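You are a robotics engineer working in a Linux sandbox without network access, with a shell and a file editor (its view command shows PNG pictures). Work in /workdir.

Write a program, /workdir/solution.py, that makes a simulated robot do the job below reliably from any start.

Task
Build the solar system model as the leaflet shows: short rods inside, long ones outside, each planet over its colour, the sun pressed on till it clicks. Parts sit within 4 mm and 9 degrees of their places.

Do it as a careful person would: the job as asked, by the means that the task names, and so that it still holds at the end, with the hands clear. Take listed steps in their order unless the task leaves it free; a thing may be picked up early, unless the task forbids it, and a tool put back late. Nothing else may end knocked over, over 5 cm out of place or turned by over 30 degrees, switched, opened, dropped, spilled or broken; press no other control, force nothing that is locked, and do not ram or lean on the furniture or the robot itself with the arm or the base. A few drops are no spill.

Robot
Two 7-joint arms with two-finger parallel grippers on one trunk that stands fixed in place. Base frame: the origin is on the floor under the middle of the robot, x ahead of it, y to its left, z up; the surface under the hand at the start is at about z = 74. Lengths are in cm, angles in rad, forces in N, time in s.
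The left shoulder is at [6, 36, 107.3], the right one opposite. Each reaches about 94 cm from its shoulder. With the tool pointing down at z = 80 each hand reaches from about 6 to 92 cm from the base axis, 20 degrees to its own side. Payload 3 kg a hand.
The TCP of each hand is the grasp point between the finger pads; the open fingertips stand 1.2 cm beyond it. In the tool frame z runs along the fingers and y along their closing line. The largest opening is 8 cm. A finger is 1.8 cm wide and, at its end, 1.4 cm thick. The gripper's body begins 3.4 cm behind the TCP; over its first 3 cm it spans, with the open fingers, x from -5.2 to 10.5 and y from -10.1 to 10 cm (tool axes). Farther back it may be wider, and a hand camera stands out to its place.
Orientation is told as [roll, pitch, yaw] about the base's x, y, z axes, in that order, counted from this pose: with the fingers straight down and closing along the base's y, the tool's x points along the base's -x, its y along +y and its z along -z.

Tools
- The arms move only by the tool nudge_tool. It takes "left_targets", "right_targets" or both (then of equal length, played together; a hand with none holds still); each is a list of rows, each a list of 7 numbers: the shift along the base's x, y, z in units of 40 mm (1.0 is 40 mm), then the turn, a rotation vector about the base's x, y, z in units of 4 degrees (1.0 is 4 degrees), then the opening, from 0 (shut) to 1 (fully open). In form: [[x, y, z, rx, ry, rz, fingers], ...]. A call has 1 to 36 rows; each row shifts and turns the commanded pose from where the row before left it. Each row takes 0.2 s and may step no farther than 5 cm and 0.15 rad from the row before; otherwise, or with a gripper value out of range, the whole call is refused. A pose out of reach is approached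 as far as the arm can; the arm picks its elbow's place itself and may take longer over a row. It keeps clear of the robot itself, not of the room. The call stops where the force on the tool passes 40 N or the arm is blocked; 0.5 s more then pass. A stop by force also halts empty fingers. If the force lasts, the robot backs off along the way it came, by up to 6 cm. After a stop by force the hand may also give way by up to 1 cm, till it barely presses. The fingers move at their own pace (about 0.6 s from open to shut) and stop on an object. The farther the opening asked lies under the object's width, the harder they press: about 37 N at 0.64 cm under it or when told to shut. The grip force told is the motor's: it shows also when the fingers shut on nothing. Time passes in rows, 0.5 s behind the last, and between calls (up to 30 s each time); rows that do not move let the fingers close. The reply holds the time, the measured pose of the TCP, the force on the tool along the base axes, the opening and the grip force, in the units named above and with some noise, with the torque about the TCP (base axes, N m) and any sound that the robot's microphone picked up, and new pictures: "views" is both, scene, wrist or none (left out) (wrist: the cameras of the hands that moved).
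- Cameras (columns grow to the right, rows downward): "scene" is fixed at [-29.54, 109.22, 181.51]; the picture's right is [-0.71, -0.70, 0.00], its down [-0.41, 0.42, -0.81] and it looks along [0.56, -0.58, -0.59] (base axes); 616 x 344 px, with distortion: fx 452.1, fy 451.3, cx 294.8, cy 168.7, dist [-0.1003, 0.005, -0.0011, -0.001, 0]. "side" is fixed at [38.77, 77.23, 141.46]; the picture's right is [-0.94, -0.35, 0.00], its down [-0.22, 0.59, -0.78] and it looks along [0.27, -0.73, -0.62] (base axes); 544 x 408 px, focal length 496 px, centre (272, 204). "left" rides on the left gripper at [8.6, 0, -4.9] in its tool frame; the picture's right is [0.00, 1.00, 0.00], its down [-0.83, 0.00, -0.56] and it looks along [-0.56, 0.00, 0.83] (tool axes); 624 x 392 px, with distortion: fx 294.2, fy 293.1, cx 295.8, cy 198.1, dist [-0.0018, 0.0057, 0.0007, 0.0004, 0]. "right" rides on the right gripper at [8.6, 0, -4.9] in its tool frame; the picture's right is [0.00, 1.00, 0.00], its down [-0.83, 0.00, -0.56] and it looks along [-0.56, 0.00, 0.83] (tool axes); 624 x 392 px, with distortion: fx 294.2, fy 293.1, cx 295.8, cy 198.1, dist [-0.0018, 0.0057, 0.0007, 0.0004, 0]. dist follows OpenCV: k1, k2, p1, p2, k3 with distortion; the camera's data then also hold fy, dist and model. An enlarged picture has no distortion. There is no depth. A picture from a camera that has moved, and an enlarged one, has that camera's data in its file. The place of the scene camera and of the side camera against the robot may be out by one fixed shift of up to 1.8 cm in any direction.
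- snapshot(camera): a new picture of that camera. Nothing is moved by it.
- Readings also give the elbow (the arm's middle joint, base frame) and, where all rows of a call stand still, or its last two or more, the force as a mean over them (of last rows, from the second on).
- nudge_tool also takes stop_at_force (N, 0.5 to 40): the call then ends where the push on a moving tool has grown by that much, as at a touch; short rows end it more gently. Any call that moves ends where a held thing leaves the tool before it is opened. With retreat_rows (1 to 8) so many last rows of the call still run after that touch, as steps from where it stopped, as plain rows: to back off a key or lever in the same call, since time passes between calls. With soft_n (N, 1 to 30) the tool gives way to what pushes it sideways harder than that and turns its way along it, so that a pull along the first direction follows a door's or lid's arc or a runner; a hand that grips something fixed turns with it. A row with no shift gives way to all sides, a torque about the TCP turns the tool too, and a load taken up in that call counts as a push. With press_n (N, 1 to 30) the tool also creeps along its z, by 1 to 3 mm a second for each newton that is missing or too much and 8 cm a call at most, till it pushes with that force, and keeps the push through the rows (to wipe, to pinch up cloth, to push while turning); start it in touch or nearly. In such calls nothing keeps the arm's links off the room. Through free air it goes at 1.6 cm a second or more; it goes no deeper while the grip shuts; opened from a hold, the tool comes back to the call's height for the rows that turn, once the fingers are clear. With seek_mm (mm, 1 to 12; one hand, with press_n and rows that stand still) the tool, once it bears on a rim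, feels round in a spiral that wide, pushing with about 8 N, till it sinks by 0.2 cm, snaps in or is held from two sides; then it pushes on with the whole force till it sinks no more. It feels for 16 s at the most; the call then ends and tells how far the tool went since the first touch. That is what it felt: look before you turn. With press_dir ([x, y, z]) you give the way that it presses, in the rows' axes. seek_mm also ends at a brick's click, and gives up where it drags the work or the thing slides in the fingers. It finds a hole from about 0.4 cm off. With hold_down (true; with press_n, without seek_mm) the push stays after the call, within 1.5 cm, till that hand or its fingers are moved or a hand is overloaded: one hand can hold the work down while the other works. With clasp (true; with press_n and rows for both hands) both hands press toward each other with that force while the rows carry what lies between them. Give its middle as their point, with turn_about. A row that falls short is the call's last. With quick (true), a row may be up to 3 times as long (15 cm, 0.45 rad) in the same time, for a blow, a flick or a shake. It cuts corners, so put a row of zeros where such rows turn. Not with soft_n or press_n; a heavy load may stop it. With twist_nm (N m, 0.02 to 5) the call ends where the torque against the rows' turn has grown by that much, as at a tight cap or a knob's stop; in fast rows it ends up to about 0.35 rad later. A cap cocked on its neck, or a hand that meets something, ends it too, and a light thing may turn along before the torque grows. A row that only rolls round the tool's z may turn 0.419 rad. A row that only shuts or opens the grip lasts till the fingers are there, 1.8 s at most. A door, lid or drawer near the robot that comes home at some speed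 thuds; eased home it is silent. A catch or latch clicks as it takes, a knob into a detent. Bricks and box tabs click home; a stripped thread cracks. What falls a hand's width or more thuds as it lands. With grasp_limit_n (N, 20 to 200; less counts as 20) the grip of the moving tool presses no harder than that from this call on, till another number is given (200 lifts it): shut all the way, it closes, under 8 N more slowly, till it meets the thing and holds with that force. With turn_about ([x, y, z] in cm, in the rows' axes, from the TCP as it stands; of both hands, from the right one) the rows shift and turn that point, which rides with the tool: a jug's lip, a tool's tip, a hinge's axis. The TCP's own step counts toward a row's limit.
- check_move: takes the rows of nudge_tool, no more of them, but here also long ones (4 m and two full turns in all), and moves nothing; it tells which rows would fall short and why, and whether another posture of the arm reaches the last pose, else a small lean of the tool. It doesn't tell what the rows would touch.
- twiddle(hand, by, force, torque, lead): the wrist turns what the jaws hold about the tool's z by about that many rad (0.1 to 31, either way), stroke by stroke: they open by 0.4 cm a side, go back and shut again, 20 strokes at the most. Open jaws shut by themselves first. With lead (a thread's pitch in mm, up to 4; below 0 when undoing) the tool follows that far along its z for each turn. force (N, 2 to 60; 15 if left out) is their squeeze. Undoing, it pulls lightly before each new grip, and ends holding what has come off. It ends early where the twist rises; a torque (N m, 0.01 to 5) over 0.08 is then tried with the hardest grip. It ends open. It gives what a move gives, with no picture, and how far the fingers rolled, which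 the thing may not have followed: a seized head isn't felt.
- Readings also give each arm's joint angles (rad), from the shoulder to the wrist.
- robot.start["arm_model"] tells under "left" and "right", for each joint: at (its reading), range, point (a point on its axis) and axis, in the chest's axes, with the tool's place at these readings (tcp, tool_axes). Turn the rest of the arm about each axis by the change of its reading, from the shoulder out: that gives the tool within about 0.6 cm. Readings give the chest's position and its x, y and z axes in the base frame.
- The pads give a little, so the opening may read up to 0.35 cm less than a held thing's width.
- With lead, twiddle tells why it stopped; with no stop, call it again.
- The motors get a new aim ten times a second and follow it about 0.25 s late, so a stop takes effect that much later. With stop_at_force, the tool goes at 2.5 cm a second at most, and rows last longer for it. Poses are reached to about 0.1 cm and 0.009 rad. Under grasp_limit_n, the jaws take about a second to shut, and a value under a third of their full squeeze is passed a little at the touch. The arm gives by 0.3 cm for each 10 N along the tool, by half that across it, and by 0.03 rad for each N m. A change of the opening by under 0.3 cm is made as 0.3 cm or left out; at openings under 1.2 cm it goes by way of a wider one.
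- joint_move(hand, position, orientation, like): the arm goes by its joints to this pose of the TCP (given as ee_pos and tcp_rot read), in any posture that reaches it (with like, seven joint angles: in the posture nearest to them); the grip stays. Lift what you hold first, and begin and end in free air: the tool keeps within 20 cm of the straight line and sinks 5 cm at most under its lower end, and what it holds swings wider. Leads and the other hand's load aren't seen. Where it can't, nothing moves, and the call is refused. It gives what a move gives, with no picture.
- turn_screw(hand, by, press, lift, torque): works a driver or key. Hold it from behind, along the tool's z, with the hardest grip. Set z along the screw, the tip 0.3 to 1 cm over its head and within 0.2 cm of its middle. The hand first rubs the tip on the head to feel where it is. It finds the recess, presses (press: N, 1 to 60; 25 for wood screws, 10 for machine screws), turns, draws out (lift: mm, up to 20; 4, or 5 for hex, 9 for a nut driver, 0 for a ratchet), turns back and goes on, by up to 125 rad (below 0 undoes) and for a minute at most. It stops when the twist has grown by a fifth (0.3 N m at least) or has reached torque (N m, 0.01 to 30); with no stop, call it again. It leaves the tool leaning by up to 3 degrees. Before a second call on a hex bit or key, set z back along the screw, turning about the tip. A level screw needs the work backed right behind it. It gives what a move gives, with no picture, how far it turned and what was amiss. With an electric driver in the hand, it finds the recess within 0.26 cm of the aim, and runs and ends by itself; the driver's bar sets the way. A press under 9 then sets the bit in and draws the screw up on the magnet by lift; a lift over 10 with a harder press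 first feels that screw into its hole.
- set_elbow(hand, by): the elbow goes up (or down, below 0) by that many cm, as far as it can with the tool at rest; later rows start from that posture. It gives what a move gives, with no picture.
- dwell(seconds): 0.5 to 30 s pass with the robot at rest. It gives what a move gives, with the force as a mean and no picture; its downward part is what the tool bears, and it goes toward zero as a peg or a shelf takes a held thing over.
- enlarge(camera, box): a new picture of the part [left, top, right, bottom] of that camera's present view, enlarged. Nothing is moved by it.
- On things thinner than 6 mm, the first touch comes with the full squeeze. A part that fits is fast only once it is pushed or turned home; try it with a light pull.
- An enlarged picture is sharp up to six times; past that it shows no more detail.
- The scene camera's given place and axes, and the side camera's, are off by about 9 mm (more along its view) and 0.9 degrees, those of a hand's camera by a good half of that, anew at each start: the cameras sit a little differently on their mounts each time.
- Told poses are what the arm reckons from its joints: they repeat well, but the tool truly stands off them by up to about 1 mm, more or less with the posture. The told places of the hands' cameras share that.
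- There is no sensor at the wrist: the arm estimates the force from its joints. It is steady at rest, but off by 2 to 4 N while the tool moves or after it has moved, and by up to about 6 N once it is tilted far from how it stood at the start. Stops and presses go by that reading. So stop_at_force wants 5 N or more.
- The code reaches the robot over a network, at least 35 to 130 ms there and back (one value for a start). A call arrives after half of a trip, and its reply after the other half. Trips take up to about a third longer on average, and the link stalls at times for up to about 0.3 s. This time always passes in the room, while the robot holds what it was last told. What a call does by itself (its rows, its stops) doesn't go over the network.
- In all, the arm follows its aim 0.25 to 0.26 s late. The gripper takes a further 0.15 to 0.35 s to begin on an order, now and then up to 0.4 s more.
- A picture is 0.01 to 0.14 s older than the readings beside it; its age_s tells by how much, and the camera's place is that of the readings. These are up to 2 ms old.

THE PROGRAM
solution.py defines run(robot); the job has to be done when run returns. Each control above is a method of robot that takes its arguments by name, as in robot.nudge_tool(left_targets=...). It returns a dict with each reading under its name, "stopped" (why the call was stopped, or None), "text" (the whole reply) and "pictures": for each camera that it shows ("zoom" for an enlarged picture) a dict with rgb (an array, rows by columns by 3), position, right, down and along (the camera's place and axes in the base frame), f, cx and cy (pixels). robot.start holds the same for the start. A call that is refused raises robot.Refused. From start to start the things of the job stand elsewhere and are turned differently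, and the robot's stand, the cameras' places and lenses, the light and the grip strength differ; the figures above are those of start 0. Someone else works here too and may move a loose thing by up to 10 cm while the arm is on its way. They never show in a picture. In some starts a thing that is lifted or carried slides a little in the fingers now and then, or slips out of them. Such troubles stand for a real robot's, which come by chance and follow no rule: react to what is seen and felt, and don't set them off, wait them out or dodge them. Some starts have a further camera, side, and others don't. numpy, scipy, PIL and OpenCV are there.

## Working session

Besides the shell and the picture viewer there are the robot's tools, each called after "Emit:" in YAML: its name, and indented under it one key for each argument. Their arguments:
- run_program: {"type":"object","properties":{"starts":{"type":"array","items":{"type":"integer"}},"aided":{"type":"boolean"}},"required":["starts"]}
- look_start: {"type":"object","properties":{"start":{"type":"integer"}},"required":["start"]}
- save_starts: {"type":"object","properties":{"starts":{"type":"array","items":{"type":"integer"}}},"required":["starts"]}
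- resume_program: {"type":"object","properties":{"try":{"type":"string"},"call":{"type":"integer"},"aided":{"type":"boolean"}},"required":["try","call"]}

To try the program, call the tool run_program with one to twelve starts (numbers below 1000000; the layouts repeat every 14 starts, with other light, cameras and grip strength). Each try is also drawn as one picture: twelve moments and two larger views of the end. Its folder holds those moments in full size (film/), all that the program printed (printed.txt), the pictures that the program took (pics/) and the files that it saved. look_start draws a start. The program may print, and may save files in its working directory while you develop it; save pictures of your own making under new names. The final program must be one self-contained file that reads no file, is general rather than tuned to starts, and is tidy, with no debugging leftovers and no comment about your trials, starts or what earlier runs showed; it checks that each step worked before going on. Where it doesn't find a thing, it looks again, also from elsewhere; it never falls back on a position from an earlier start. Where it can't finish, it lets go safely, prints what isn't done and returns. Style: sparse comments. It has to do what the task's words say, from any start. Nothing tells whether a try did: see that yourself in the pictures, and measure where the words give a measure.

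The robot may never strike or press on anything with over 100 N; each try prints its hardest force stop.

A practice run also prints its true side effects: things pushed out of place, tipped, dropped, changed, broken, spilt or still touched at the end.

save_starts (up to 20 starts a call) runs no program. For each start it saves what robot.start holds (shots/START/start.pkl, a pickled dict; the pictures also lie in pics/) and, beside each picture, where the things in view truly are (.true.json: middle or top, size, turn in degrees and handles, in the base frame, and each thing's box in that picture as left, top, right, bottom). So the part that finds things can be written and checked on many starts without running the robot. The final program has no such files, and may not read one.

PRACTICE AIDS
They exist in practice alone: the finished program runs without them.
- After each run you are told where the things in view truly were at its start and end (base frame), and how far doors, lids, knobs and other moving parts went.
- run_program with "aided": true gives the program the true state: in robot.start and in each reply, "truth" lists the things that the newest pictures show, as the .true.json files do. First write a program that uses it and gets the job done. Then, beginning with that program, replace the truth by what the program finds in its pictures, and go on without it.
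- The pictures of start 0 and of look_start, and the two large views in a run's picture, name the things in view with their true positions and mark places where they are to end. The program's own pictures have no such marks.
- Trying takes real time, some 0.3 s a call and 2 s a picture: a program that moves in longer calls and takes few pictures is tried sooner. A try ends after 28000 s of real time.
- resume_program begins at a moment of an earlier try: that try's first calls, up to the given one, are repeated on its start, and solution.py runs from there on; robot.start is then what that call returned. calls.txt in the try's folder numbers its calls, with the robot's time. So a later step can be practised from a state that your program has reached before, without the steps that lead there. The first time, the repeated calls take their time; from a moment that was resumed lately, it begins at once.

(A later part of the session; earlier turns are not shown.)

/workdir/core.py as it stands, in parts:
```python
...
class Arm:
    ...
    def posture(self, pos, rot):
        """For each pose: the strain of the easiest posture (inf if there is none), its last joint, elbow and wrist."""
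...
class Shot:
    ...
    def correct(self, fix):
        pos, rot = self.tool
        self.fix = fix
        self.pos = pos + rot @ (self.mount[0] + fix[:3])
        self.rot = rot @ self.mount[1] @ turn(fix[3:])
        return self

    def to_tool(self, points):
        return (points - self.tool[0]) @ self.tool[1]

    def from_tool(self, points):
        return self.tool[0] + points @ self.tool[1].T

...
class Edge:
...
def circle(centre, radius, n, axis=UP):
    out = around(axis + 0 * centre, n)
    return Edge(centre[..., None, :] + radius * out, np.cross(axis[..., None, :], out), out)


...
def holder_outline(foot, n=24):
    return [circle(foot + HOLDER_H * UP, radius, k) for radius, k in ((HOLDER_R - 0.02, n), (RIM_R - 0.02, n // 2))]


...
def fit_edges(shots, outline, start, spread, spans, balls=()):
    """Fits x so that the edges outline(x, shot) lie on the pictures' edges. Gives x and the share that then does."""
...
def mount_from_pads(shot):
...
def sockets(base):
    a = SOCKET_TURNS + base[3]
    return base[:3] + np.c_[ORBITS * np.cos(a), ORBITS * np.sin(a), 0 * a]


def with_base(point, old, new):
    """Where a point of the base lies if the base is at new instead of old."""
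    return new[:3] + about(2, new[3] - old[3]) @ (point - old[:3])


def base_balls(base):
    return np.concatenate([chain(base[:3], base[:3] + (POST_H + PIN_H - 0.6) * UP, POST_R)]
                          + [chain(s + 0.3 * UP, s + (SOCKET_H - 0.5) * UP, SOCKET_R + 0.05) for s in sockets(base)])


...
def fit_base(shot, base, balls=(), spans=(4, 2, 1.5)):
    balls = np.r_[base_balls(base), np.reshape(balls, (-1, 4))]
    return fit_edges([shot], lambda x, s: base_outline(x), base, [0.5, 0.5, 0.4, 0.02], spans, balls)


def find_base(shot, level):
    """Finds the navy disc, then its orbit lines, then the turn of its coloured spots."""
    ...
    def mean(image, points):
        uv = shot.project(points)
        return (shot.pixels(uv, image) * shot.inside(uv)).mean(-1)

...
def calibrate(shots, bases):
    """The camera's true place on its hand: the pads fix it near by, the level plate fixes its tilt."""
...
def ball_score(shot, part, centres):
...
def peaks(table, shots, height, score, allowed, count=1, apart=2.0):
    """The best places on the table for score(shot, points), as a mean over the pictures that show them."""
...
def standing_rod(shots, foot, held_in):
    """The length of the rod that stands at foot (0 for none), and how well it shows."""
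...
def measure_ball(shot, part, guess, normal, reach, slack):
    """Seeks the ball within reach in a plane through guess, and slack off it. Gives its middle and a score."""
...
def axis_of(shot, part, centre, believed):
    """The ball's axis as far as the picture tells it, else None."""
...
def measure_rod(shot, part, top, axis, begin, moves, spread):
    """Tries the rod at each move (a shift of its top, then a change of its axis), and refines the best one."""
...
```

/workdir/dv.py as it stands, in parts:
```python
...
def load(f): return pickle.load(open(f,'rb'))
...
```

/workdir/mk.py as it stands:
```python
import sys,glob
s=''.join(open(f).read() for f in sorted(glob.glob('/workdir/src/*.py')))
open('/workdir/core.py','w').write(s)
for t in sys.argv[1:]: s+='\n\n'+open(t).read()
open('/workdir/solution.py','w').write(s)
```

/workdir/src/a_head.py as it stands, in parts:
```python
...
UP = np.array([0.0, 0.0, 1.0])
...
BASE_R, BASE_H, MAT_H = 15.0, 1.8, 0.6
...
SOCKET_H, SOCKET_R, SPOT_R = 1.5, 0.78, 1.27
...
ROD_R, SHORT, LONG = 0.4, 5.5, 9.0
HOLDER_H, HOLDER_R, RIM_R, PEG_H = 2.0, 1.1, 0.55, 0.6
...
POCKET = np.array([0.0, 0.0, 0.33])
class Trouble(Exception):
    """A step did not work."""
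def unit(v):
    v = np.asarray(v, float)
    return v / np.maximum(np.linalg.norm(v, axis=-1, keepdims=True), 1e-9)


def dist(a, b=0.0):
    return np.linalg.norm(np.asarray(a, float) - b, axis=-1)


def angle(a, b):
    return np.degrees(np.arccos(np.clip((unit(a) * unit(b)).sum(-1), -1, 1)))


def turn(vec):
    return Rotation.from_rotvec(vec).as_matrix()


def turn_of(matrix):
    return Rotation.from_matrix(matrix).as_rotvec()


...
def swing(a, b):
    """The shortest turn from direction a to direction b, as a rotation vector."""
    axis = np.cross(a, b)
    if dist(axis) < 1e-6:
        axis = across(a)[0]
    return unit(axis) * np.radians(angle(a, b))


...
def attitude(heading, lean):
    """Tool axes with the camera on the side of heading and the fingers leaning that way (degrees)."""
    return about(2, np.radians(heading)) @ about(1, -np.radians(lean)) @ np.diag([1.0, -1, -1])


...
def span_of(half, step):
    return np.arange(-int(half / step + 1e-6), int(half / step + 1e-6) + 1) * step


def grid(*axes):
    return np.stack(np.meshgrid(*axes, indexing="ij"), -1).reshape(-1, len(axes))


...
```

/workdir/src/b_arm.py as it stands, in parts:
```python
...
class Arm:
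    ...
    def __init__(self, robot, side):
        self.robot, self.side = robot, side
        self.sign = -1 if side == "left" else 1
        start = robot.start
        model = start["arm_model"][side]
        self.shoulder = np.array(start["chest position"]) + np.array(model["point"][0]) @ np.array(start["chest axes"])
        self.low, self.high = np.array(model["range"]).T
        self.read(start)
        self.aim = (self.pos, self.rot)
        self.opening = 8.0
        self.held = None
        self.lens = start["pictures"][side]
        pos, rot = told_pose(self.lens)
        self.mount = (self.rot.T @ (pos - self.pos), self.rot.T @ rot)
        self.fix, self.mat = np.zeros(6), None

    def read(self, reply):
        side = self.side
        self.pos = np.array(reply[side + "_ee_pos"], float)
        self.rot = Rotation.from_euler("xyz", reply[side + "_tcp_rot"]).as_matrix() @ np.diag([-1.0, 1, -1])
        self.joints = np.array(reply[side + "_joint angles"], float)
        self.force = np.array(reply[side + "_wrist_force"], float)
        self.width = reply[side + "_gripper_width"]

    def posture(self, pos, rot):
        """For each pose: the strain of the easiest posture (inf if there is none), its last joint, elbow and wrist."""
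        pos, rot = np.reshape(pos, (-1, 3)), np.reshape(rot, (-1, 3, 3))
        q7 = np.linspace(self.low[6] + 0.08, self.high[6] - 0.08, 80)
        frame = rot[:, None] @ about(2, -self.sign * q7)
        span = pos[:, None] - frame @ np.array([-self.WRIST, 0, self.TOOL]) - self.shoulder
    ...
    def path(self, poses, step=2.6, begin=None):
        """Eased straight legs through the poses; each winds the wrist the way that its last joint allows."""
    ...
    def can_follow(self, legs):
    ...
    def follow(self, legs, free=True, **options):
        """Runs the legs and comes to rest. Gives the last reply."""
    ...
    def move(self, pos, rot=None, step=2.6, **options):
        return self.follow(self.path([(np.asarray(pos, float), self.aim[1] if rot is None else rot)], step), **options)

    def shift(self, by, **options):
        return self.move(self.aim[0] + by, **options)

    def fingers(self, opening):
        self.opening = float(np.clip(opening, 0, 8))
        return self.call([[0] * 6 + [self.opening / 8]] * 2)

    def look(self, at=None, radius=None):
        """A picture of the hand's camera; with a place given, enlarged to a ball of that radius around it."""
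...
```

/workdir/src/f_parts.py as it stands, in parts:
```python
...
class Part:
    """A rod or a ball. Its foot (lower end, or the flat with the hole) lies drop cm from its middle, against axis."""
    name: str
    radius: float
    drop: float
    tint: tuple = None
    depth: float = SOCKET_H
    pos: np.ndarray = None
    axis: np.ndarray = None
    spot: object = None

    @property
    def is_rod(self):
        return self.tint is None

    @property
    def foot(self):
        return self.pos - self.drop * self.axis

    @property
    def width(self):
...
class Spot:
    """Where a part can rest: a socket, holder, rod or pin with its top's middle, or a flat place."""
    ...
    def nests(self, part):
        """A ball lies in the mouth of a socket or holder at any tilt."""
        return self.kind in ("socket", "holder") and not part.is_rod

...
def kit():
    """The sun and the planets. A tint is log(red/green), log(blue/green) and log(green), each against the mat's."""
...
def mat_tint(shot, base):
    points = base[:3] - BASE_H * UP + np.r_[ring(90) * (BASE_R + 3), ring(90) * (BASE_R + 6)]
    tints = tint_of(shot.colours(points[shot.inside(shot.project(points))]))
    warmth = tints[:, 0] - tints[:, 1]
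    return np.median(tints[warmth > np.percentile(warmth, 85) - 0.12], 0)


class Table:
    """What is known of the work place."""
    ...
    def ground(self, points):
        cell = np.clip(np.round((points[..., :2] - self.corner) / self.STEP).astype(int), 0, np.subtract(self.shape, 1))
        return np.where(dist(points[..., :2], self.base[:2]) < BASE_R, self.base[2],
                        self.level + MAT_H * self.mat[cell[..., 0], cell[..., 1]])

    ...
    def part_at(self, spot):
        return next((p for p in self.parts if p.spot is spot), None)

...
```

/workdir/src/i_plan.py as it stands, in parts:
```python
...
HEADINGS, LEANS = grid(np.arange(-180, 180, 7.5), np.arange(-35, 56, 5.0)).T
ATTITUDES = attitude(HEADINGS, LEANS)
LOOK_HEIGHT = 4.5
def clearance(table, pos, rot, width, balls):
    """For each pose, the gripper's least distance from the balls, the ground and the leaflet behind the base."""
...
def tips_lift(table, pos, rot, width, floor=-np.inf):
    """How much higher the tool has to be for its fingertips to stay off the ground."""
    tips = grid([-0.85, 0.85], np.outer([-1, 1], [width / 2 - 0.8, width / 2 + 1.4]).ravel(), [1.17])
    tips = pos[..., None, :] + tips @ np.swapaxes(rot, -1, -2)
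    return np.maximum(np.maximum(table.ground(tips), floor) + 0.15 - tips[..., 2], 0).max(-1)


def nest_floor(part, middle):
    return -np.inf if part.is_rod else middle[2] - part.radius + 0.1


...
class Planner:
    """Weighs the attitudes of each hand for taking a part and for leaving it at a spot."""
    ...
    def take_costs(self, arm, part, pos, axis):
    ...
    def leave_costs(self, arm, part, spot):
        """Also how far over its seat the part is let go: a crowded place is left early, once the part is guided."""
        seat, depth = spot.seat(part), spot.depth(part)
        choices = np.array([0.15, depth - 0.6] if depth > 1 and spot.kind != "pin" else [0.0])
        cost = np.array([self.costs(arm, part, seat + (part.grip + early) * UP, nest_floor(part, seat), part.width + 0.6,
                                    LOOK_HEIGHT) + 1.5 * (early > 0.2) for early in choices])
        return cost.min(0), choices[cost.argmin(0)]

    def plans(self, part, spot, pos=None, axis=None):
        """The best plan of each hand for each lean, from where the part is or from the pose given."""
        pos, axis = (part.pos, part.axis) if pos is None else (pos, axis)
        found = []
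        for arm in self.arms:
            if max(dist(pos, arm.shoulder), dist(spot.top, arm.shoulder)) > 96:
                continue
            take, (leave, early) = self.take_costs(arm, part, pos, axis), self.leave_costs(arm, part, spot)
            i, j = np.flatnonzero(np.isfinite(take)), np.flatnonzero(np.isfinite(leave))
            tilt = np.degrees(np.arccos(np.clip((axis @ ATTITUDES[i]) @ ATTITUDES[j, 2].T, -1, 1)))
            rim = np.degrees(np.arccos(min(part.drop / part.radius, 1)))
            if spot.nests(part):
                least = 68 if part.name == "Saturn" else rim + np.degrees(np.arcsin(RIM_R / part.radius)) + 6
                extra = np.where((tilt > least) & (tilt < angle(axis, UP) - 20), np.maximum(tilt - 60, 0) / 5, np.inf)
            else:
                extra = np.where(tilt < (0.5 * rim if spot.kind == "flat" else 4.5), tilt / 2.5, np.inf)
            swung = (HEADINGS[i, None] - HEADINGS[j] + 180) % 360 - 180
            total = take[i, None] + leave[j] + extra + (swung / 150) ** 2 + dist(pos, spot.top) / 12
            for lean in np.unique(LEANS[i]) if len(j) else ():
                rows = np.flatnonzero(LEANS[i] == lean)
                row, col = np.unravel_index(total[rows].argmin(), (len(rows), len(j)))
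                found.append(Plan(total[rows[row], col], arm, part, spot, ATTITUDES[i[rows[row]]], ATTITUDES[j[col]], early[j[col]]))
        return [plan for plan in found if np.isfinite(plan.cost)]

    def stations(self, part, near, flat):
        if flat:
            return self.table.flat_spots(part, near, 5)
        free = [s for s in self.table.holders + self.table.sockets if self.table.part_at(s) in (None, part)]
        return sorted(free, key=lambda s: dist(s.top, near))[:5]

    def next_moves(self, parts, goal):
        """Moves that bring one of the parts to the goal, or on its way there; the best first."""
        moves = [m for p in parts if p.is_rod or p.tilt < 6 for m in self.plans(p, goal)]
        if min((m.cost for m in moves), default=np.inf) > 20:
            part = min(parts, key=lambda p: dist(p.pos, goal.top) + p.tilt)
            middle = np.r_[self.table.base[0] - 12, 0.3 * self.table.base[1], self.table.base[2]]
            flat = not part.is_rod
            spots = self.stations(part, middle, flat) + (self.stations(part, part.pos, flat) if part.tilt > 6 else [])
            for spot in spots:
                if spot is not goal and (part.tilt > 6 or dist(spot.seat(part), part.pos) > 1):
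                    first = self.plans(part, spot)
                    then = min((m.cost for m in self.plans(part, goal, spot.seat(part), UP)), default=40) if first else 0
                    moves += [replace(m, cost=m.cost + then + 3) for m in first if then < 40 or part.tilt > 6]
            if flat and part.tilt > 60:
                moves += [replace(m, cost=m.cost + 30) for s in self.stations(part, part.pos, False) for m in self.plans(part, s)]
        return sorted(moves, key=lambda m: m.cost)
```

```bash
cd /workdir && python3 - <<'E'
s=open('/workdir/src/i_plan.py').read()
s=s.replace('''        pos, axis = (part.pos, part.axis) if pos is None else (pos, axis)
        found = []
        for arm in self.arms:
            if max(dist(pos, arm.shoulder), dist(spot.top, arm.shoulder)) > 96:
                continue
            take, (leave, early) = self.take_costs(arm, part, pos, axis), self.leave_costs(arm, part, spot)
            i, j = np.flatnonzero(np.isfinite(take)), np.flatnonzero(np.isfinite(leave))
            tilt = np.degrees(np.arccos(np.clip((axis @ ATTITUDES[i]) @ ATTITUDES[j, 2].T, -1, 1)))
''','''        holding = [arm for arm in self.arms if arm.held is part and pos is None]
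        pos, axis = (part.pos, part.axis) if pos is None else (pos, axis)
        found = []
        for arm in holding or self.arms:
            if max(dist(pos, arm.shoulder), dist(spot.top, arm.shoulder)) > 96:
                continue
            takes, take, leans = ((arm.rot[None], np.zeros(1), np.zeros(1)) if holding
                                  else (ATTITUDES, self.take_costs(arm, part, pos, axis), LEANS))
            leave, early = self.leave_costs(arm, part, spot)
            i, j = np.flatnonzero(np.isfinite(take)), np.flatnonzero(np.isfinite(leave))
            tilt = np.degrees(np.arccos(np.clip((axis @ takes[i]) @ ATTITUDES[j, 2].T, -1, 1)))
''').replace('''                extra = np.where((tilt > least) & (tilt < angle(axis, UP) - 20), np.maximum(tilt - 60, 0) / 5, np.inf)
''','''                most = 180 if holding else angle(axis, UP) - 20
                extra = np.where((tilt > least) & (tilt < most), np.maximum(tilt - 60, 0) / 5, np.inf)
''').replace('''                extra = np.where(tilt < (0.5 * rim if spot.kind == "flat" else 4.5), tilt / 2.5, np.inf)
            swung = (HEADINGS[i, None] - HEADINGS[j] + 180) % 360 - 180
            total = take[i, None] + leave[j] + extra + (swung / 150) ** 2 + dist(pos, spot.top) / 12
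            for lean in np.unique(LEANS[i]) if len(j) else ():
                rows = np.flatnonzero(LEANS[i] == lean)
''','''                extra = np.where(tilt < (0.5 * rim if spot.kind == "flat" else 9 if holding else 4.5), tilt / 2.5, np.inf)
            swung = angle(takes[i, None, :, 1], ATTITUDES[j, :, 1])
            total = take[i, None] + leave[j] + extra + (swung / 150) ** 2 + dist(pos, spot.top) / 12
            for lean in np.unique(leans[i]) if len(j) else ():
                rows = np.flatnonzero(leans[i] == lean)
''').replace("ATTITUDES[i[rows[row]]]","takes[i[rows[row]]]").replace('''    def next_moves(self, parts, goal):
        """Moves that bring one of the parts to the goal, or on its way there; the best first."""
        moves = [m for p in parts if p.is_rod or p.tilt < 6 for m in self.plans(p, goal)]
''','''    def next_moves(self, parts, goal):
        """Moves that bring one of the parts to the goal, or on its way there; the best first."""
        moves = [m for p in parts if p.is_rod or p.true_axis for m in self.plans(p, goal)]
''').replace('''            spots = self.stations(part, middle, flat) + (self.stations(part, part.pos, flat) if part.tilt > 6 else [])
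            for spot in spots:
                if spot is not goal and (part.tilt > 6 or dist(spot.seat(part), part.pos) > 1):
                    first = self.plans(part, spot)
                    then = min((m.cost for m in self.plans(part, goal, spot.seat(part), UP)), default=40) if first else 0
                    moves += [replace(m, cost=m.cost + then + 3) for m in first if then < 40 or part.tilt > 6]
            if flat and part.tilt > 60:
''','''            spots = self.stations(part, middle, flat) + ([] if part.true_axis else self.stations(part, part.pos, flat))
            for spot in spots:
                if spot is not goal and not (part.true_axis and dist(spot.seat(part), part.pos) < 1):
                    first = self.plans(part, spot)
                    then = min((m.cost for m in self.plans(part, goal, spot.seat(part), UP)), default=40) if first else 0
                    moves += [replace(m, cost=m.cost + then + 3) for m in first if then < 40 or not part.true_axis]
            if flat and not part.true_axis:
''').replace("+ 30) for s in","+ 45) for s in")
open('/workdir/src/i_plan.py','w').write(s)
s=open('/workdir/src/f_parts.py').read()
s=s.replace('''    spot: object = None
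''','''    spot: object = None
    inspected: bool = False
    true_axis: bool = True
''')
open('/workdir/src/f_parts.py','w').write(s)
s=open('/workdir/src/b_arm.py').read()
s=s.replace('''        self.held = None
''','''        self.held = self.hold = None
''').replace('''        self.width = reply[side + "_gripper_width"]
''','''        self.width = reply[side + "_gripper_width"]
        if self.held:
            self.held.pos, self.held.axis = self.pos + self.rot @ self.hold[0], self.rot @ self.hold[1]

    def bear(self, part):
        self.held, self.hold = part, ((part.pos - self.pos) @ self.rot, part.axis @ self.rot)
''').replace('''        self.read(start)
        self.aim = (self.pos, self.rot)
        self.opening = 8.0
        self.held = self.hold = None
''','''        self.held = self.hold = None
        self.read(start)
        self.aim = (self.pos, self.rot)
        self.opening = 8.0
        self.home = (np.array([52.0, -42.0 * self.sign, 104.0]), attitude(0, 34))
''').replace("self.fix, self.mat = np.zeros(6), None","self.fix, self.mat, self.offset = np.zeros(6), None, np.zeros(3)")
open('/workdir/src/b_arm.py','w').write(s)
E
cat > src/j_build.py <<'E'


# ---------------------------------------------------------------- the job

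class Builder:
    def __init__(self, robot):
        self.robot = robot
        self.arms = [Arm(robot, "left"), Arm(robot, "right")]
        self.table, self.shunned, self.clicked = None, [], False

    # ---- moving about

    def free_way(self, arm, poses):
        positions, rotations = (np.concatenate(part) for part in zip(*arm.path(poses[1:], 0.8, poses[0])))
        balls = self.table.balls(arm.held)
        if clearance(self.table, positions, rotations, max(arm.width, arm.opening), balls).min() < 1.0:
            return False
        if arm.held:
            own = arm.held.balls(*arm.hold)
            points = positions[:, None] + own[:, :3] @ rotations.transpose(0, 2, 1)
            gap = (dist(points[:, :, None], balls[:, :3]) - balls[:, 3]).min(-1)
            return (np.minimum(gap, points[..., 2] - self.table.ground(points)) - own[:, 3]).min() > 1.0
        return True

    def travel(self, arm, pos, rot):
        """Up as far as needed, across and down, with the other hand out of the way."""
        for other in self.arms:
            if other is not arm and dist(other.pos, other.home[0]) > 1 and pos is not arm.home[0]:
                self.travel(other, *other.home)
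        (p0, r0), lowest = arm.aim, max(arm.aim[0][2], pos[2])
        inward = unit(((p0 + pos) / 2 - arm.shoulder) * [1, 1, 0])
        detour = (arm.shoulder + 62 * inward, attitude(np.degrees(np.arctan2(inward[1], inward[0])), 15))
        for between in ([], [detour], [(detour[0], r0), (detour[0], rot)]):
            for height in np.arange(lowest, max(lowest, 104) + 0.1, 1.0):
                level = [(np.r_[p[:2], height], r) for p, r in [arm.aim] + between + [(pos, rot)]]
                if self.free_way(arm, level):
                    poses = level[int(height < p0[2] + 0.05):] + [(pos, rot)] * int(height > pos[2] + 0.05)
                    legs = arm.path(poses, 2.6 if arm.held else 4.0)
                    if arm.can_follow(legs):
                        return self.check(arm, arm.follow(legs), pos)
                    break
        raise Trouble(f"the {arm.side} hand has no way to {np.round(pos)}")

    def check(self, arm, reply, pos=None):
        if arm.held and (arm.width < arm.held.width - 0.8 or arm.width < 0.3):
            part, arm.held = arm.held, None
            self.lose(part)
            raise Trouble(f"{part.name} slipped from the fingers")
        if reply["stopped"] or pos is not None and dist(arm.pos, pos) > 0.6:
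            raise Trouble(f"the {arm.side} hand fell short: {reply['stopped']}")

    def settle(self, arm, pos, rot):
        """Goes to the pose and takes up what is left of the way."""
        self.check(arm, arm.move(pos, rot, 1.2, stop_at_force=15), pos)
        for _ in range(2):
            if dist(arm.pos[:2], pos[:2]) > 0.05:
                self.check(arm, arm.shift((pos - arm.pos) * 0.8, free=False))

    def rise(self, arm, by):
        self.check(arm, arm.move(np.r_[arm.pos[:2], arm.pos[2] + by], arm.rot, 1.2))

    # ---- looking

    def overview(self, arm, x, y, heading=0.0, height=97.0):
        pose = np.array([x, y, height]), attitude(heading, 34)
        if self.table:
            self.travel(arm, *pose)
        else:
            self.check(arm, arm.move(*pose, 4.0), pose[0])
        return arm.look()

    def sweep(self, arm, further=0.0):
        arm.opening = 8.0
        side = -arm.sign
        return [self.overview(arm, x + further, side * y, side * heading)
                for x, y, heading in ((57, 46, 0), (71, 36, 0), (57, 22, 0), (70, 10, -12), (62, 0, -20))]

    def survey(self):
        """Finds the base, sets the cameras right and maps the table."""
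        for arm in self.arms:
            arm.follow(arm.path([(np.r_[arm.pos[:2], max(arm.pos[2], 100)], arm.rot), arm.home], 4.0))
        shots, bases = [], []
        for arm in self.arms:
            own, found = [], []
            for further in (0.0, 5.0, -5.0):
                own += self.sweep(arm, further)
                arm.fix = np.median([mount_from_pads(shot) for shot in own[-3:]], 0)
                found = [(shot, *find_base(shot.correct(arm.fix), 74 + MAT_H + BASE_H)) for shot in own]
                found = sorted((f for f in found if f[2] > 0.4), key=lambda f: dist(f[0].pos[:2], f[1][:2]))[:3]
                if found:
                    break
            arm.move(*arm.home, 4.0)
            if not found:
                raise Trouble("the base is not in sight")
            arm.fix, seen = calibrate([f[0] for f in found], [f[1] for f in found])
            arm.mat = mat_tint(found[0][0], seen[0])
            for shot in own:
                shot.correct(arm.fix).mat = arm.mat
            shots.append(own)
            bases.append(seen.mean(0))
        base = np.mean(bases, 0)
        for arm, own, seen in zip(self.arms, shots, bases):
            arm.offset = (seen - base)[:3]
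            for shot in own:
                shot.pos = shot.pos - arm.offset
        shots = shots[0] + shots[1]
        self.table = table = Table(base, shots)
        table.parts = kit()
        self.find_balls(shots, table.parts)
        self.find_rods(shots)
        pegs = peaks(table, shots, 0, peg_score, self.unclaimed(0.3) & (table.mat.ravel() > 0), 16)
        table.pegs = np.reshape([np.r_[foot + 0.25 * UP, 0.45] for score, foot in pegs if score > 0.26], (-1, 4))

    def unclaimed(self, margin, without=None):
        """The table's cells that are clear of what is known to stand there, and of the coloured spots."""
        table = self.table
        balls = np.r_[table.balls(without), np.c_[sockets(table.base), np.full(8, SOCKET_R)]]
        balls = balls[(balls[:, 2] - balls[:, 3] < table.base[2] + 0.5)]
        free = np.ones(table.shape, np.uint8)
        for ball in balls:
            middle = np.round((ball[:2] - table.corner) / table.STEP).astype(int)
            cv2.circle(free, middle[::-1].tolist(), int((ball[3] + margin) / table.STEP), 0, -1)
        return free.ravel() > 0

    def find_balls(self, shots, parts, allowed=True):
        found = [(score, pos, part) for part in parts for score, pos in
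                 peaks(self.table, shots, part.drop + 0.05, lambda s, c: ball_score(s, part, c),
                       allowed & self.unclaimed(0.6 * part.radius), 3, part.radius + 1)]
        for score, pos, part in sorted(found, key=lambda f: -f[0]):
            taken = any(dist(pos, p.pos) < 0.8 * (p.radius + part.radius) for p in parts if p.pos is not None)
            if score > 0.33 and part.pos is None and not taken:
                part.pos, part.axis, part.inspected = pos, UP, False

    def find_rods(self, shots):
        table = self.table
        rods = []
        for score, foot in peaks(table, shots, 0, holder_score, self.unclaimed(0.7) & (table.ground(table.cells) < table.base[2]), 12):
            length, shown = standing_rod(shots, foot, True)
            if score > 0.25 and length or score > 0.4:
                rods.append((score + shown, length, Spot("holder", foot + HOLDER_H * UP)))
        rods = sorted(rods, key=lambda r: -r[0])[:8]
        table.holders = [holder for _, _, holder in rods]
        for length, name in ((SHORT, "a short rod"), (LONG, "a long rod")):
            for holder in ([holder for _, own, holder in rods if own == length] + [None] * 4)[:4]:
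                rod = Part(name, ROD_R, length / 2, axis=UP, spot=holder, inspected=True)
                rod.pos = holder and holder.seat(rod)
                table.parts.append(rod)

    def lose(self, part):
        self.last_seen, part.pos, part.spot = part.pos, None, None

    def nearest_arm(self, point):
        return min(self.arms, key=lambda arm: dist(arm.shoulder, point))

    def search(self, part):
        raise Trouble(f"{part.name} is not in sight")

    def measure(self, arm, part):
        """Measures a resting part from near by; gives its middle as this arm reckons it."""
        guess = part.pos + arm.offset
        shot = arm.look(guess, max(part.drop, part.width / 2) + 1.2)
        if part.is_rod:
            moves = np.pad(grid(span_of(0.7, 0.04), span_of(0.7, 0.04)), ((0, 0), (0, 4)))
            begin = part.spot.depth(part) + 0.6 if part.spot else 0
            pos, _, score = measure_rod(shot, part, guess + part.drop * UP, UP, begin, moves, np.diag([0.2, 0.2, 0.05, 0, 0, 0])[:3])
        else:
            pos, score = measure_ball(shot, part, guess, UP, 1.1, 0.15)
        if score < (0.42 if part.is_rod else 0.5):
            self.lose(part)
            raise Trouble(f"{part.name} is not where it was")
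        part.pos = pos - arm.offset
        if not part.is_rod:
            self.judge_axis(shot, part, pos)
        return part.pos + arm.offset

    def judge_axis(self, shot, part, pos):
        axis = axis_of(shot, part, pos, part.axis)
        nested = part.spot is not None and part.spot.nests(part)
        if axis is None:
            hole_due = part.axis @ unit(pos - shot.pos) > 0.7
            axis = UP if not nested and (hole_due or not part.inspected) else part.axis
        part.true_axis = angle(axis, UP) < 5 and not nested
        part.axis = UP if part.true_axis else axis
        if part.spot is None or part.spot.kind == "flat":
            height = self.table.ground(part.pos) + (part.drop if part.true_axis else part.radius)
            way = unit(pos - shot.pos)
            if way[2] < -0.7 and abs(height - part.pos[2]) < 0.35:
                part.pos = part.pos + way * (height - part.pos[2]) / way[2]

    def inspect(self, part):
        """Looks straight down on a ball, to see which way its hole lies."""
        arm = self.nearest_arm(part.pos)
        arm.opening = 8.0
        self.travel(arm, np.r_[part.pos[0] - 5, part.pos[1], self.table.level + 19], attitude(0, 34))
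        self.measure(arm, part)
        part.inspected = True

    def measure_held(self, arm):
        """Measures where the part sits in the fingers."""
        part = arm.held
        shot = arm.look(part.pos, max(part.drop, part.width / 2) + 0.9)
        middle, axis = shot.from_tool(arm.hold[0]), shot.tool[1] @ arm.hold[1]
        side = shot.tool[1][:, 1]
        if part.is_rod:
            front = np.cross(side, axis)
            steps = grid(span_of(1.5, 0.1), span_of(0.2, 0.1), span_of(0.5, 0.015))
            moves = np.c_[steps[:, :1] * axis + steps[:, 1:2] * front, steps[:, 2:] * front]
            zero = np.zeros(3)
            spread = np.array([np.r_[0.1 * axis, zero], np.r_[0.04 * front, zero], np.r_[0.03 * side, zero],
                               np.r_[zero, 0.03 * front], np.r_[zero, 0.02 * side]])
            pos, axis, score = measure_rod(shot, part, middle + part.drop * axis, axis, 0, moves, spread)
        else:
            pos, score = measure_ball(shot, part, middle, unit(middle - shot.pos), 0.9, 0.3)
            seen = axis_of(shot, part, pos, axis)
            if seen is not None and angle(seen, axis) > 1.5:
                axis = seen
        if score < 0.35:
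            raise Trouble(f"{part.name} does not show in the fingers")
        arm.hold = (shot.to_tool(pos), axis @ shot.tool[1])
        part.pos, part.axis = arm.pos + arm.rot @ arm.hold[0], arm.rot @ arm.hold[1]

    def sight(self, arm, spot):
        """The spot as this arm reckons it from where it stands."""
        table, guess = self.table, spot.top + arm.offset
        if spot.kind == "flat":
            return replace(spot, top=guess)
        shot = arm.look()
        if spot.kind == "holder":
            foot = guess - HOLDER_H * UP
            x, share = fit_edges([shot], lambda x, s: holder_outline(x, 40), foot, [0.15, 0.15, 0.03], (4, 2, 1.5), arm.held.balls())
            return replace(spot, top=x + HOLDER_H * UP if share > 0.3 else guess)
        balls = table.balls()[len(base_balls(table.base)):] + np.r_[arm.offset, 0.1]
        base, share = fit_base(shot, table.base + np.r_[arm.offset, 0], balls, (7, 3.5, 2, 1.5))
        if share < 0.35:
            raise Trouble("the base is not where it was")
        return replace(spot, top=with_base(spot.top, table.base, base))

    # ---- handling

    def take_pose(self, plan, pos):
        part, rot = plan.part, plan.take
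        hold = pos + part.grip * part.axis - rot @ POCKET
        lift = tips_lift(self.table, hold - plan.arm.offset, rot, part.width + 1.3, nest_floor(part, pos - plan.arm.offset))
        if lift < 0.1 and not part.is_rod and not part.true_axis:
            # A ball that is to be turned is held near the fingertips, which would else meet the ground first.
            seat = plan.spot.seat(part)
            later = tips_lift(self.table, seat - plan.leave @ POCKET, plan.leave, part.width, nest_floor(part, seat))
            hold = hold + min(later, 0.4) * rot @ plan.leave[2]
        return hold + lift * UP, rot

    def take(self, plan):
        arm, part = plan.arm, plan.part
        before = part.pos, part.axis
        pos, rot = self.take_pose(plan, part.pos + arm.offset)
        arm.opening = part.width + 1.3
        self.travel(arm, pos + LOOK_HEIGHT * UP, rot)
        pos, rot = self.take_pose(plan, self.measure(arm, part))
        if dist(part.pos, before[0]) > 0.7 or angle(part.axis, before[1]) > 12:
            raise Trouble(f"{part.name} lies otherwise than it did")
        try:
            self.check(arm, arm.follow(arm.path([(pos + (LOOK_HEIGHT - 0.5) * UP, rot), (pos + UP, rot)], 1.0), stop_at_force=12))
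            self.settle(arm, pos, rot)
            arm.fingers(0)
            if not -0.55 < arm.width - part.width < 0.15:
                raise Trouble(f"the fingers shut to {arm.width} cm on {part.name}")
        except Trouble:
            self.shunned.append((arm.side, part.pos, rot))
            arm.fingers(part.width + 1.3)
            self.rise(arm, LOOK_HEIGHT)
            raise
        part.pos = part.pos + arm.offset
        depth, part.spot = part.spot.depth(part) if part.spot else 0.0, None
        arm.bear(part)
        arm.hold[0][1] -= (arm.hold[0] + part.grip * arm.hold[1])[1]
        self.rise(arm, depth + 1.8)

    def leave_pose(self, plan, spot, over):
        arm, part, rot = plan.arm, plan.part, plan.leave
        if not spot.nests(part):
            tip = swing(rot @ arm.hold[1], UP)
            rot = turn(tip * (min(1, 0.04 / max(dist(tip), 1e-6)) if spot.kind == "flat" else 1)) @ rot
        return spot.seat(part) + over * UP - rot @ arm.hold[0], rot

    def leave(self, plan):
        arm, part = plan.arm, plan.part
        spot, depth = replace(plan.spot, top=plan.spot.top + arm.offset), plan.spot.depth(part)
        self.travel(arm, *self.leave_pose(plan, spot, depth + 1.8))
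        for _ in range(3):
            self.measure_held(arm)
            if angle(plan.leave @ arm.hold[1], UP) > (16 if spot.kind == "flat" else 10) and not spot.nests(part):
                raise Trouble(f"{part.name} has turned in the fingers")
            spot = self.sight(arm, plan.spot)
            pos, rot = self.leave_pose(plan, spot, depth + 1.8)
            if dist(pos, arm.pos) < 0.35 and dist(turn_of(rot @ arm.rot.T)) < 0.05:
                break
            self.check(arm, arm.move(pos, rot, 1.2), pos)
        pos, rot = self.leave_pose(plan, spot, plan.early)
        pos = pos + UP * tips_lift(self.table, pos - arm.offset, rot, part.width + 0.6, nest_floor(part, plan.spot.seat(part)))
        self.settle(arm, np.r_[pos[:2], self.leave_pose(plan, spot, depth + 0.6)[0][2]], rot)
        reply = arm.shift((pos[2] - arm.pos[2]) * UP, step=0.25, stop_at_force=12, free=False)
        self.check(arm, {**reply, "stopped": None})
        if part.pos[2] - spot.seat(part)[2] > max(depth - 0.45, pos[2] - self.leave_pose(plan, spot, -0.3)[0][2] if not depth else 0):
            self.rise(arm, 1.5)
            part.true_axis = part.is_rod or plan.spot not in self.shunned
            self.shunned_spots.append(plan.spot)
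            raise Trouble(f"{part.name} does not go in")
        if spot.kind == "pin":
            self.press(arm)
        arm.held = None
        arm.fingers(part.width + 0.6)
        part.pos, part.spot = spot.seat(part) - arm.offset, plan.spot
        if not spot.nests(part):
            part.axis = UP
        part.inspected = part.is_rod or spot.nests(part)
        part.true_axis = not spot.nests(part)
        self.rise(arm, LOOK_HEIGHT)
        self.confirm(arm, part)

    def press(self, arm):
        reply = arm.shift(-1.0 * UP, step=0.12, stop_at_force=30, free=False)
        print(reply["text"])
        self.clicked = "click" in reply["text"].lower()
        arm.move(arm.pos + 0.1 * UP, arm.rot)

    def confirm(self, arm, part):
        seat = part.pos
        self.measure(arm, part)
        print("   seated", part.name, np.round(part.pos - seat, 2), round(float(part.tilt), 1))

    # ---- the steps

    def choose(self, parts, goal):
        for plan in Planner(self.table, self.arms, self.shunned).next_moves(parts, goal)[:10]:
            arm, part = plan.arm, plan.part
            seat = plan.spot.seat(part) + (part.grip + plan.early) * UP - plan.leave @ POCKET
            poses = [] if arm.held else [self.take_pose(plan, part.pos)]
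            poses = [(np.r_[p[:2], z], r) for p, r in poses + [(seat, plan.leave)] for z in (p[2] + 7, p[2], p[2] + 7)]
            if arm.can_follow(arm.path(poses[:-1], 4.0)):
                return plan
        raise Trouble(f"no hand can bring {parts[0].name} to its place")

    def fill(self, goal, candidates):
        """Brings one of the candidates to the goal."""
        failures = 0
        for _ in range(16):
            if self.table.part_at(goal) in candidates:
                return True
            try:
                parts = [p for p in candidates if p.spot not in self.done]
                held = [arm.held for arm in self.arms if arm.held]
                parts = held or [p for p in parts if p.pos is not None]
                if not parts:
                    self.search(next(p for p in candidates if p.pos is None))
                    continue
                if not parts[0].inspected:
                    self.inspect(parts[0])
                plan = self.choose(parts, goal)
                if not held:
                    self.take(plan)
                self.leave(plan)
            except Trouble as trouble:
                print(f"{trouble}; trying again")
                failures += 1
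                if failures > 3:
                    break
        return False

    def build(self):
        self.survey()
        table = self.table
        self.done, self.shunned_spots = [], []
        sun, planets = table.parts[0], table.parts[1:9]
        steps = [(table.pin, [sun])]
        for group, rods in ((range(4), table.parts[9:13]), (range(4, 8), table.parts[13:17])):
            store = np.mean([rod.pos for rod in rods if rod.pos is not None] or [table.base[:3]], 0)
            far = self.nearest_arm(store).shoulder
            steps += [(table.sockets[k], rods) for k in sorted(group, key=lambda k: -dist(table.sockets[k].top, far))]
            steps += [(table.rods[k], [planets[k]]) for k in group]
        for goal, candidates in steps:
            if self.fill(goal, candidates):
                self.done.append(goal)
            else:
                break
        for arm in self.arms:
            self.travel(arm, *arm.home)


def run(robot):
    Builder(robot).build()
E
cat > t_log.py <<'E'
import pickle as _pk, time as _tm
_LOG=[]; _SH=[]
def _f(v): return str(np.round(np.asarray(v,float),2).tolist())
def _log(*a): _LOG.append(f'[{_S["t"]:.0f}s #{_S["n"]}] '+' '.join(map(str,a)))
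_S={'t':0,'n':0,'truth':None}
_print=print
def print(*a,**k):
    _log('PRINT',*a)
def _wrap(cls,name,after):
    f=getattr(cls,name)
    def g(self,*a,**k):
        r=f(self,*a,**k); after(self,r,*a,**k); return r
    setattr(cls,name,g)
def _hl(R):
    y=R[:,1]; h=np.degrees(np.arctan2(y[0],-y[1])); return f'{h:.0f}/{np.degrees(np.arctan2(R[2,0],-R[2,2])):.0f}'
def _pack(s):
    d=dict(s.__dict__); d['soft']=d['slopes']=None; d['rgb']=cv2.imencode('.jpg',np.clip(s.rgb+.5,0,255).astype('u1'),[1,97,cv2.IMWRITE_JPEG_SAMPLING_FACTOR,0x111111])[1]; d['n']=_S['n']; return d
_wrap(Arm,'look',lambda s,r,*a,**k:_SH.append((s.side,_pack(r))))
_wrap(Builder,'choose',lambda s,p,*a:_log('PLAN',p.part.name,_f(p.part.pos),f'tilt {p.part.tilt:.0f}',p.arm.side,p.spot.kind,p.spot.index,_f(p.spot.top),_hl(p.take),_hl(p.leave),f'early {p.early:.2f} cost {p.cost:.1f}'))
_wrap(Builder,'take',lambda s,r,p:_log('  took',p.arm.width,_f(p.arm.hold[0]),_f(p.arm.hold[1])))
_wrap(Builder,'measure_held',lambda s,r,a:_log('  held',_f(a.hold[0]),_f(a.hold[1])))
_wrap(Builder,'sight',lambda s,r,a,sp:_log('  sight',_f(r.top-sp.top-a.offset)))
_wrap(Builder,'survey',lambda s,r:_log('SURVEY',_f(s.table.base),[_f(a.offset) for a in s.arms],len(s.table.pegs),[p.name for p in s.table.parts if p.pos is None]))
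def _logfn(name,fmt):
    f=globals()[name]
    def g(*a,**k):
        r=f(*a,**k); _log('   ',name,fmt(r,*a)); return r
    globals()[name]=g
_logfn('measure_ball',lambda r,s,p,g,*a:f'{p.name} {_f(r[0]-g)} {r[1]:.2f}')
_logfn('measure_rod',lambda r,s,p,t,ax,*a:f'{_f(r[0]+p.drop*r[1]-t)} tilt {angle(r[1],ax):.1f} {r[2]:.2f}')
_logfn('fit_base',lambda r,*a:f'{_f(r[0])} {r[1]:.2f}')
_logfn('axis_of',lambda r,s,p,c,b:None if r is None else f'{angle(r,UP):.1f} vs {angle(r,b):.1f}')
class _R:
    def __init__(s,r): s._r=r; s.start=r.start; s.Refused=r.Refused
    def __getattr__(s,n):
        f=getattr(s._r,n)
        def g(**k):
            r=f(**k); _S['n']+=1; _S['t']=r.get('time_s',_S['t'])
            if n=='nudge_tool':
                h='left' if 'left_targets' in k else 'right'
                extra=[l for l in r['text'].split('\n') if l and not l.startswith(('left_','right_','time_s','chest'))]
                if r['stopped'] or 'sound' in r['text'].lower() or k.get('stop_at_force',15)!=15 and _B[0].arms[h=='right'].held: _log('    call',h,r[h+'_ee_pos'],r[h+'_wrist_force'],r[h+'_gripper_width'],' | '.join(extra)[:260])
            if n=='check_move' and 'every row is in reach' not in r['text']: _log('    check',r['text'][:300].replace('\n',' '))
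            return r
        return g
_B=[None]
_init=Builder.__init__
def _i(self,robot): _B[0]=self; _init(self,robot)
Builder.__init__=_i
_run=run
def run(robot):
    t=_tm.process_time()
    try: _run(_R(robot))
    except Exception:
        import traceback; _log('CRASH',traceback.format_exc()); _print(traceback.format_exc()[-600:])
    open('log.txt','w').write('\n'.join(_LOG)+'\n'); _pk.dump(_SH,open('shots.pkl','wb'))
    _print(f'cpu {_tm.process_time()-t:.0f}',*[l[:110] for l in _LOG if 'PRINT' in l and 'seated' not in l][-6:],sep='\n')
E
python3 mk.py t_log.py; python3 -c "import solution"
```

```text
(no output)
```

Emit:
run_program:
  starts: [0]

```text
start 0: the program ran to its end; ended at 70 s after 71 calls; force stops 0; side effects: none; picture: runs/011_start0/film.png
truly, at the start (base frame, cm): model base middle [78.5, 6.0, 79.2], turned -90.0 degrees; short rod middle [68.5, 44.5, 77.3], turned -90.0 degrees; grey planet middle [85.5, 25.4, 75.6], turned -20.0 degrees; short rod middle [68.5, 38.7, 77.3], turned -90.0 degrees; yellow planet middle [72.8, 25.4, 75.9], turned 97.0 degrees; short rod middle [68.5, 32.9, 77.3], turned -90.0 degrees; blue and green planet middle [76.6, 42.5, 76.1], turned 91.0 degrees; short rod middle [68.5, 27.1, 77.3], turned -90.0 degrees; red planet middle [56.2, 35.1, 75.1], turned 43.0 degrees; long rod middle [68.5, -14.5, 79.1], turned -90.0 degrees; striped brown planet middle [59.3, -26.7, 76.5], turned -116.0 degrees; long rod middle [68.5, -20.3, 79.1], turned -90.0 degrees; ringed planet middle [84.3, -33.5, 76.5], turned 36.0 degrees; long rod middle [68.5, -26.1, 79.1], turned -90.0 degrees; teal planet middle [85.5, -15.0, 76.4], turned -90.0 degrees; long rod middle [68.5, -31.9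, 79.1], turned -90.0 degrees
truly, at the end (base frame, cm): model base middle [78.5, 6.0, 79.2], turned -90.0 degrees; short rod middle [68.5, 44.5, 77.3], turned -90.0 degrees; grey planet middle [85.5, 25.4, 75.6], turned -20.0 degrees; short rod middle [68.5, 38.7, 77.3], turned -90.0 degrees; yellow planet middle [72.8, 25.4, 75.9], turned 97.0 degrees; short rod middle [68.5, 32.9, 77.3], turned -90.0 degrees; blue and green planet middle [76.6, 42.5, 76.1], turned 91.0 degrees; short rod middle [68.5, 27.1, 77.3], turned -90.0 degrees; red planet middle [56.2, 35.1, 75.1], turned 43.0 degrees; long rod middle [68.5, -14.5, 79.1], turned -90.0 degrees; striped brown planet middle [59.3, -26.7, 76.5], turned -116.0 degrees; long rod middle [68.5, -20.3, 79.1], turned -90.0 degrees; ringed planet middle [84.3, -33.5, 76.5], turned 36.0 degrees; long rod middle [68.5, -26.1, 79.1], turned -90.0 degrees; teal planet middle [85.5, -15.0, 76.4], turned -90.0 degrees; long rod middle [68.5, -31.9, 79.1], turned -90.0 degrees
cpu 16
[62s #37] PRINT no hand can bring the sun to its place; trying again
[62s #47] PRINT no hand can bring the sun to its place; trying again
[62s #57] PRINT no hand can bring the sun to its place; trying again
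[62s #67] PRINT no hand can bring the sun to its place; trying again
```

```bash
cd /workdir && head -12 runs/011_start0/log.txt | cut -c1-400
```

```text
[25s #12]     fit_base [87.74, 39.45, 77.88, -2.08] 0.05
[25s #12]     fit_base [78.56, 5.92, 76.32, 0.0] 0.77
[25s #12]     fit_base [78.53, 5.89, 76.28, 0.0] 0.77
[25s #12]     fit_base [78.52, 5.9, 76.29, 0.0] 0.77
[25s #12]     fit_base [78.49, 5.92, 76.24, 0.0] 0.76
[42s #23]     fit_base [27.13, -30.1, 73.86, -1.22] 0.06
[42s #23]     fit_base [41.14, -55.84, 73.9, -0.99] 0.00
[42s #23]     fit_base [78.46, 6.23, 76.21, 0.01] 0.78
[42s #23]     fit_base [78.52, 6.19, 76.29, 0.0] 0.79
[42s #23]     fit_base [78.48, 6.26, 76.35, 0.0] 0.80
[46s #24] SURVEY [78.49, 6.07, 76.28, 0.0] ['[0.09, -0.19, 0.03]', '[-0.09, 0.19, -0.03]'] 6 []
[62s #27]     measure_ball the sun [-0.1, -0.03, -0.02] 0.98
```

```bash
cd /workdir && sed -n 13,24p runs/011_start0/log.txt | cut -c1-420
```

```text
[62s #27]     axis_of None
[62s #28]     check right hand would fall short: row 23, 24, 25, 26, 27, 28, 30 (row 23: joint 1 at its end (1 is at the shoulder); short by 2.2 cm and 0.052 rad; another posture of the arm reaches the last pose)
[62s #29]     check right hand would fall short: row 23, 24, 25, 26, 27, 28, 31 (row 23: joint 1 at its end (1 is at the shoulder); short by 3.5 cm and 0.105 rad; another posture of the arm reaches the last pose)
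[62s #30]     check right hand would fall short: row 24, 25, 26, 27, 28, 30, 31 (row 24: joint 1 at its end (1 is at the shoulder); short by 3.7 cm and 0.087 rad; another posture of the arm reaches the last pose)
[62s #31]     check right hand would fall short: row 21, 22, 23, 24, 25, 26, 27, 28, 31 (row 21: joint 1 at its end (1 is at the shoulder); short by 0.8 cm and 0.035 rad; another posture of the arm reaches the last pose)
[62s #32]     check right hand would fall short: row 23, 24, 25, 26, 27, 28 (row 23: joint 1 at its end (1 is at the shoulder); short by 1.0 cm and 0.017 rad; another posture of the arm reaches the last pose)
[62s #33]     check right hand would fall short: row 23, 24, 25, 26, 27, 28, 31 (row 23: joint 1 at its end (1 is at the shoulder); short by 0.3 cm and 0.0 rad; another posture of the arm reaches the last pose)
[62s #34]     check right hand would fall short: row 23, 24, 25, 26, 27, 28, 30 (row 23: joint 1, 2 at its end (1 is at the shoulder); short by 2.4 cm and 0.035 rad; another posture of the arm reaches the last pose)
[62s #35]     check right hand would fall short: row 20, 21, 22, 23, 24, 25, 28 (row 20: joint 1 at its end (1 is at the shoulder); short by 0.8 cm and 0.0 rad; another posture of the arm reaches the last pose)
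[62s #36]     check right hand would fall short: row 28, 29, 30, 31, 32, 33 (row 28: joint 1 at its end (1 is at the shoulder); short by 6.8 cm and 0.07 rad; another posture of the arm reaches the last pose)
[62s #37]     check right hand would fall short: row 26, 27, 28, 29, 30, 31, 32, 33 (row 26: joint 1 at its end (1 is at the shoulder); short by 0.6 cm and 0.0 rad; another posture of the arm reaches the last pose)
[62s #37] PRINT no hand can bring the sun to its place; trying again
```

```bash
cd /workdir && python3 -c "
import dv,numpy as np
for n in (0,10):
  d=dv.load(f'shots/{n}/start.pkl')
  for h in ('left','right'):
    m=d['arm_model'][h]
    print(h,m['at']); 
    if n==0:
      for k in ('range','point','axis'): print(k,np.array(m[k]).round(3).tolist())
      print(m['tcp'],m['tool_axes'])
"; cat kin.py | head -40
```

```text
left [0.09634, -0.08238, 0.11694, 2.10888, 0.01152, 1.11457, 0.20909]
range [[-2.862, 2.862], [-1.728, 1.728], [-2.862, 2.862], [0.105, 3.037], [-2.862, 2.862], [-0.576, 3.124], [-3.648, 2.077]]
point [[6.0, 36.0, 0.0], [6.0, 36.0, 0.0], [3.41, 36.25, 31.49], [11.45, 34.51, 32.17], [48.71, 26.54, 22.66], [48.71, 26.54, 22.66], [57.32, 24.72, 11.96]]
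axis [[0.0, 0.0, -1.0], [0.096, 0.995, 0.0], [0.082, -0.008, -0.997], [0.211, 0.977, 0.01], [-0.878, 0.186, 0.441], [0.206, 0.978, -0.001], [0.0, 0.001, 1.0]]
[57.32, 24.71, 1.96] [[-1.0, -0.0012, 0.0001], [-0.0012, 1.0, -0.0008], [-0.0001, -0.0008, -1.0]]
right [0.12741, -0.04189, 0.08343, 2.19388, 0.00332, 0.98873, 0.20612]
range [[-2.862, 2.862], [-1.728, 1.728], [-2.862, 2.862], [0.105, 3.037], [-2.862, 2.862], [-0.576, 3.124], [-3.648, 2.077]]
point [[6.0, -36.0, 0.0], [6.0, -36.0, 0.0], [4.68, -36.17, 31.57], [12.75, -34.44, 31.92], [48.57, -26.83, 17.72], [48.57, -26.83, 17.72], [57.19, -25.01, 7.03]]
axis [[0.0, 0.0, 1.0], [-0.127, 0.992, 0.0], [-0.042, -0.005, 0.999], [-0.209, 0.978, -0.004], [0.818, 0.173, -0.549], [-0.207, 0.978, -0.001], [0.001, -0.001, -1.0]]
[57.2, -25.02, -2.97] [[-1.0, -0.0028, -0.0009], [-0.0028, 1.0, -0.0006], [0.0009, -0.0006, -1.0]]
left [-0.88959, -0.27332, 0.01606, 2.59077, 0.00698, 0.82606, -0.87668]
right [0.22689, 0.14329, 0.07557, 1.86454, -0.01187, 1.13429, 0.30648]
import numpy as np
from scipy.spatial.transform import Rotation as Rot
def rod(a,t):
    K=np.array([[0,-a[2],a[1]],[a[2],0,-a[0]],[-a[1],a[0],0]]); return np.eye(3)+np.sin(t)*K+(1-np.cos(t))*K@K
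class Arm:
    def __init__(s,start,h):
        m=start['arm_model'][h]; C=np.array(start['chest axes']).T; c=np.array(start['chest position'])
        s.at=np.array(m['at']); s.rng=np.array(m['range']); s.pt=np.array(m['point'])@C.T+c
        s.ax=np.array(m['axis'])@C.T; s.ax/=np.linalg.norm(s.ax,axis=1)[:,None]
        s.p=C@np.array(m['tcp'])+c; s.R=C@np.array(m['tool_axes']).T
    def fk(s,q):
        R=np.eye(3); t=np.zeros(3); P=[];A=[]
        for i in range(7):
            P.append(R@s.pt[i]+t); A.append(R@s.ax[i])
            Q=rod(s.ax[i],q[i]-s.at[i]); t=t+R@(s.pt[i]-Q@s.pt[i]); R=R@Q
        return R@s.p+t,R@s.R,np.array(P),np.array(A)
    def ik(s,p,R,q,n=80):
        q=np.array(q,float)
        for _ in range(n):
            a,Q,P,A=s.fk(q)
            e=np.r_[p-a,30*Rot.from_matrix(R@Q.T).as_rotvec()]
            if np.linalg.norm(e)<.01: break
            J=np.r_[np.cross(A,a-P).T,30*A.T]
            d=J.T@np.linalg.solve(J@J.T+1.0*np.eye(6),e)
            q=np.clip(q+d*min(1,.3/np.abs(d).max()),s.rng[:,0],s.rng[:,1])
        return q,np.linalg.norm(e)
if __name__=='__main__':
    import pickle
    d=pickle.load(open('shots/0/start.pkl','rb'))
    for h in('left','right'):
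        a=Arm(d,h); np.set_printoptions(precision=2,suppress=True)
        p,R,P,A=a.fk(np.zeros(7)); print(p,R,P,A,sep='\n')
    a=Arm(d,'left'); print(a.fk([0.319, 0.414, 0.152, 1.789, -0.353, 0.654, 0.702])[0])
```

```bash
cd /workdir && cat > t_j.py <<'E'
def run(robot):
    a=Arm(robot,'right'); out=[]
    def go(x,y,z,h,l):
        r=a.move([x,y,z],attitude(h,l),4); st,q7,el,wr=a.posture(a.pos,a.rot)
        out.append(f'{x,y,z,h,l} q={a.joints.round(2).tolist()} el={r["right_elbow"]} mine q7={q7[0]:.2f} el={el[0].round(0)} st={st[0]:.1f} {r["stopped"]}')
    for p in((52,-42,104,0,34),(57,-46,97,0,34),(71,-36,97,0,34),(57,-22,97,0,34),(70,-10,97,12,34),(62,0,97,20,34),(52,-42,104,0,34),(78,-25,93,0,34),(78,6,93,30,25),(70,0,93,90,30),(70,0,93,170,-10),(60,-30,93,-90,30),(60,-30,93,0,-30),(64,-48,95,0,34)): go(*p)
    open('log.txt','w').write('\n'.join(out))
E
python3 mk.py t_j.py
```

```text
(no output)
```

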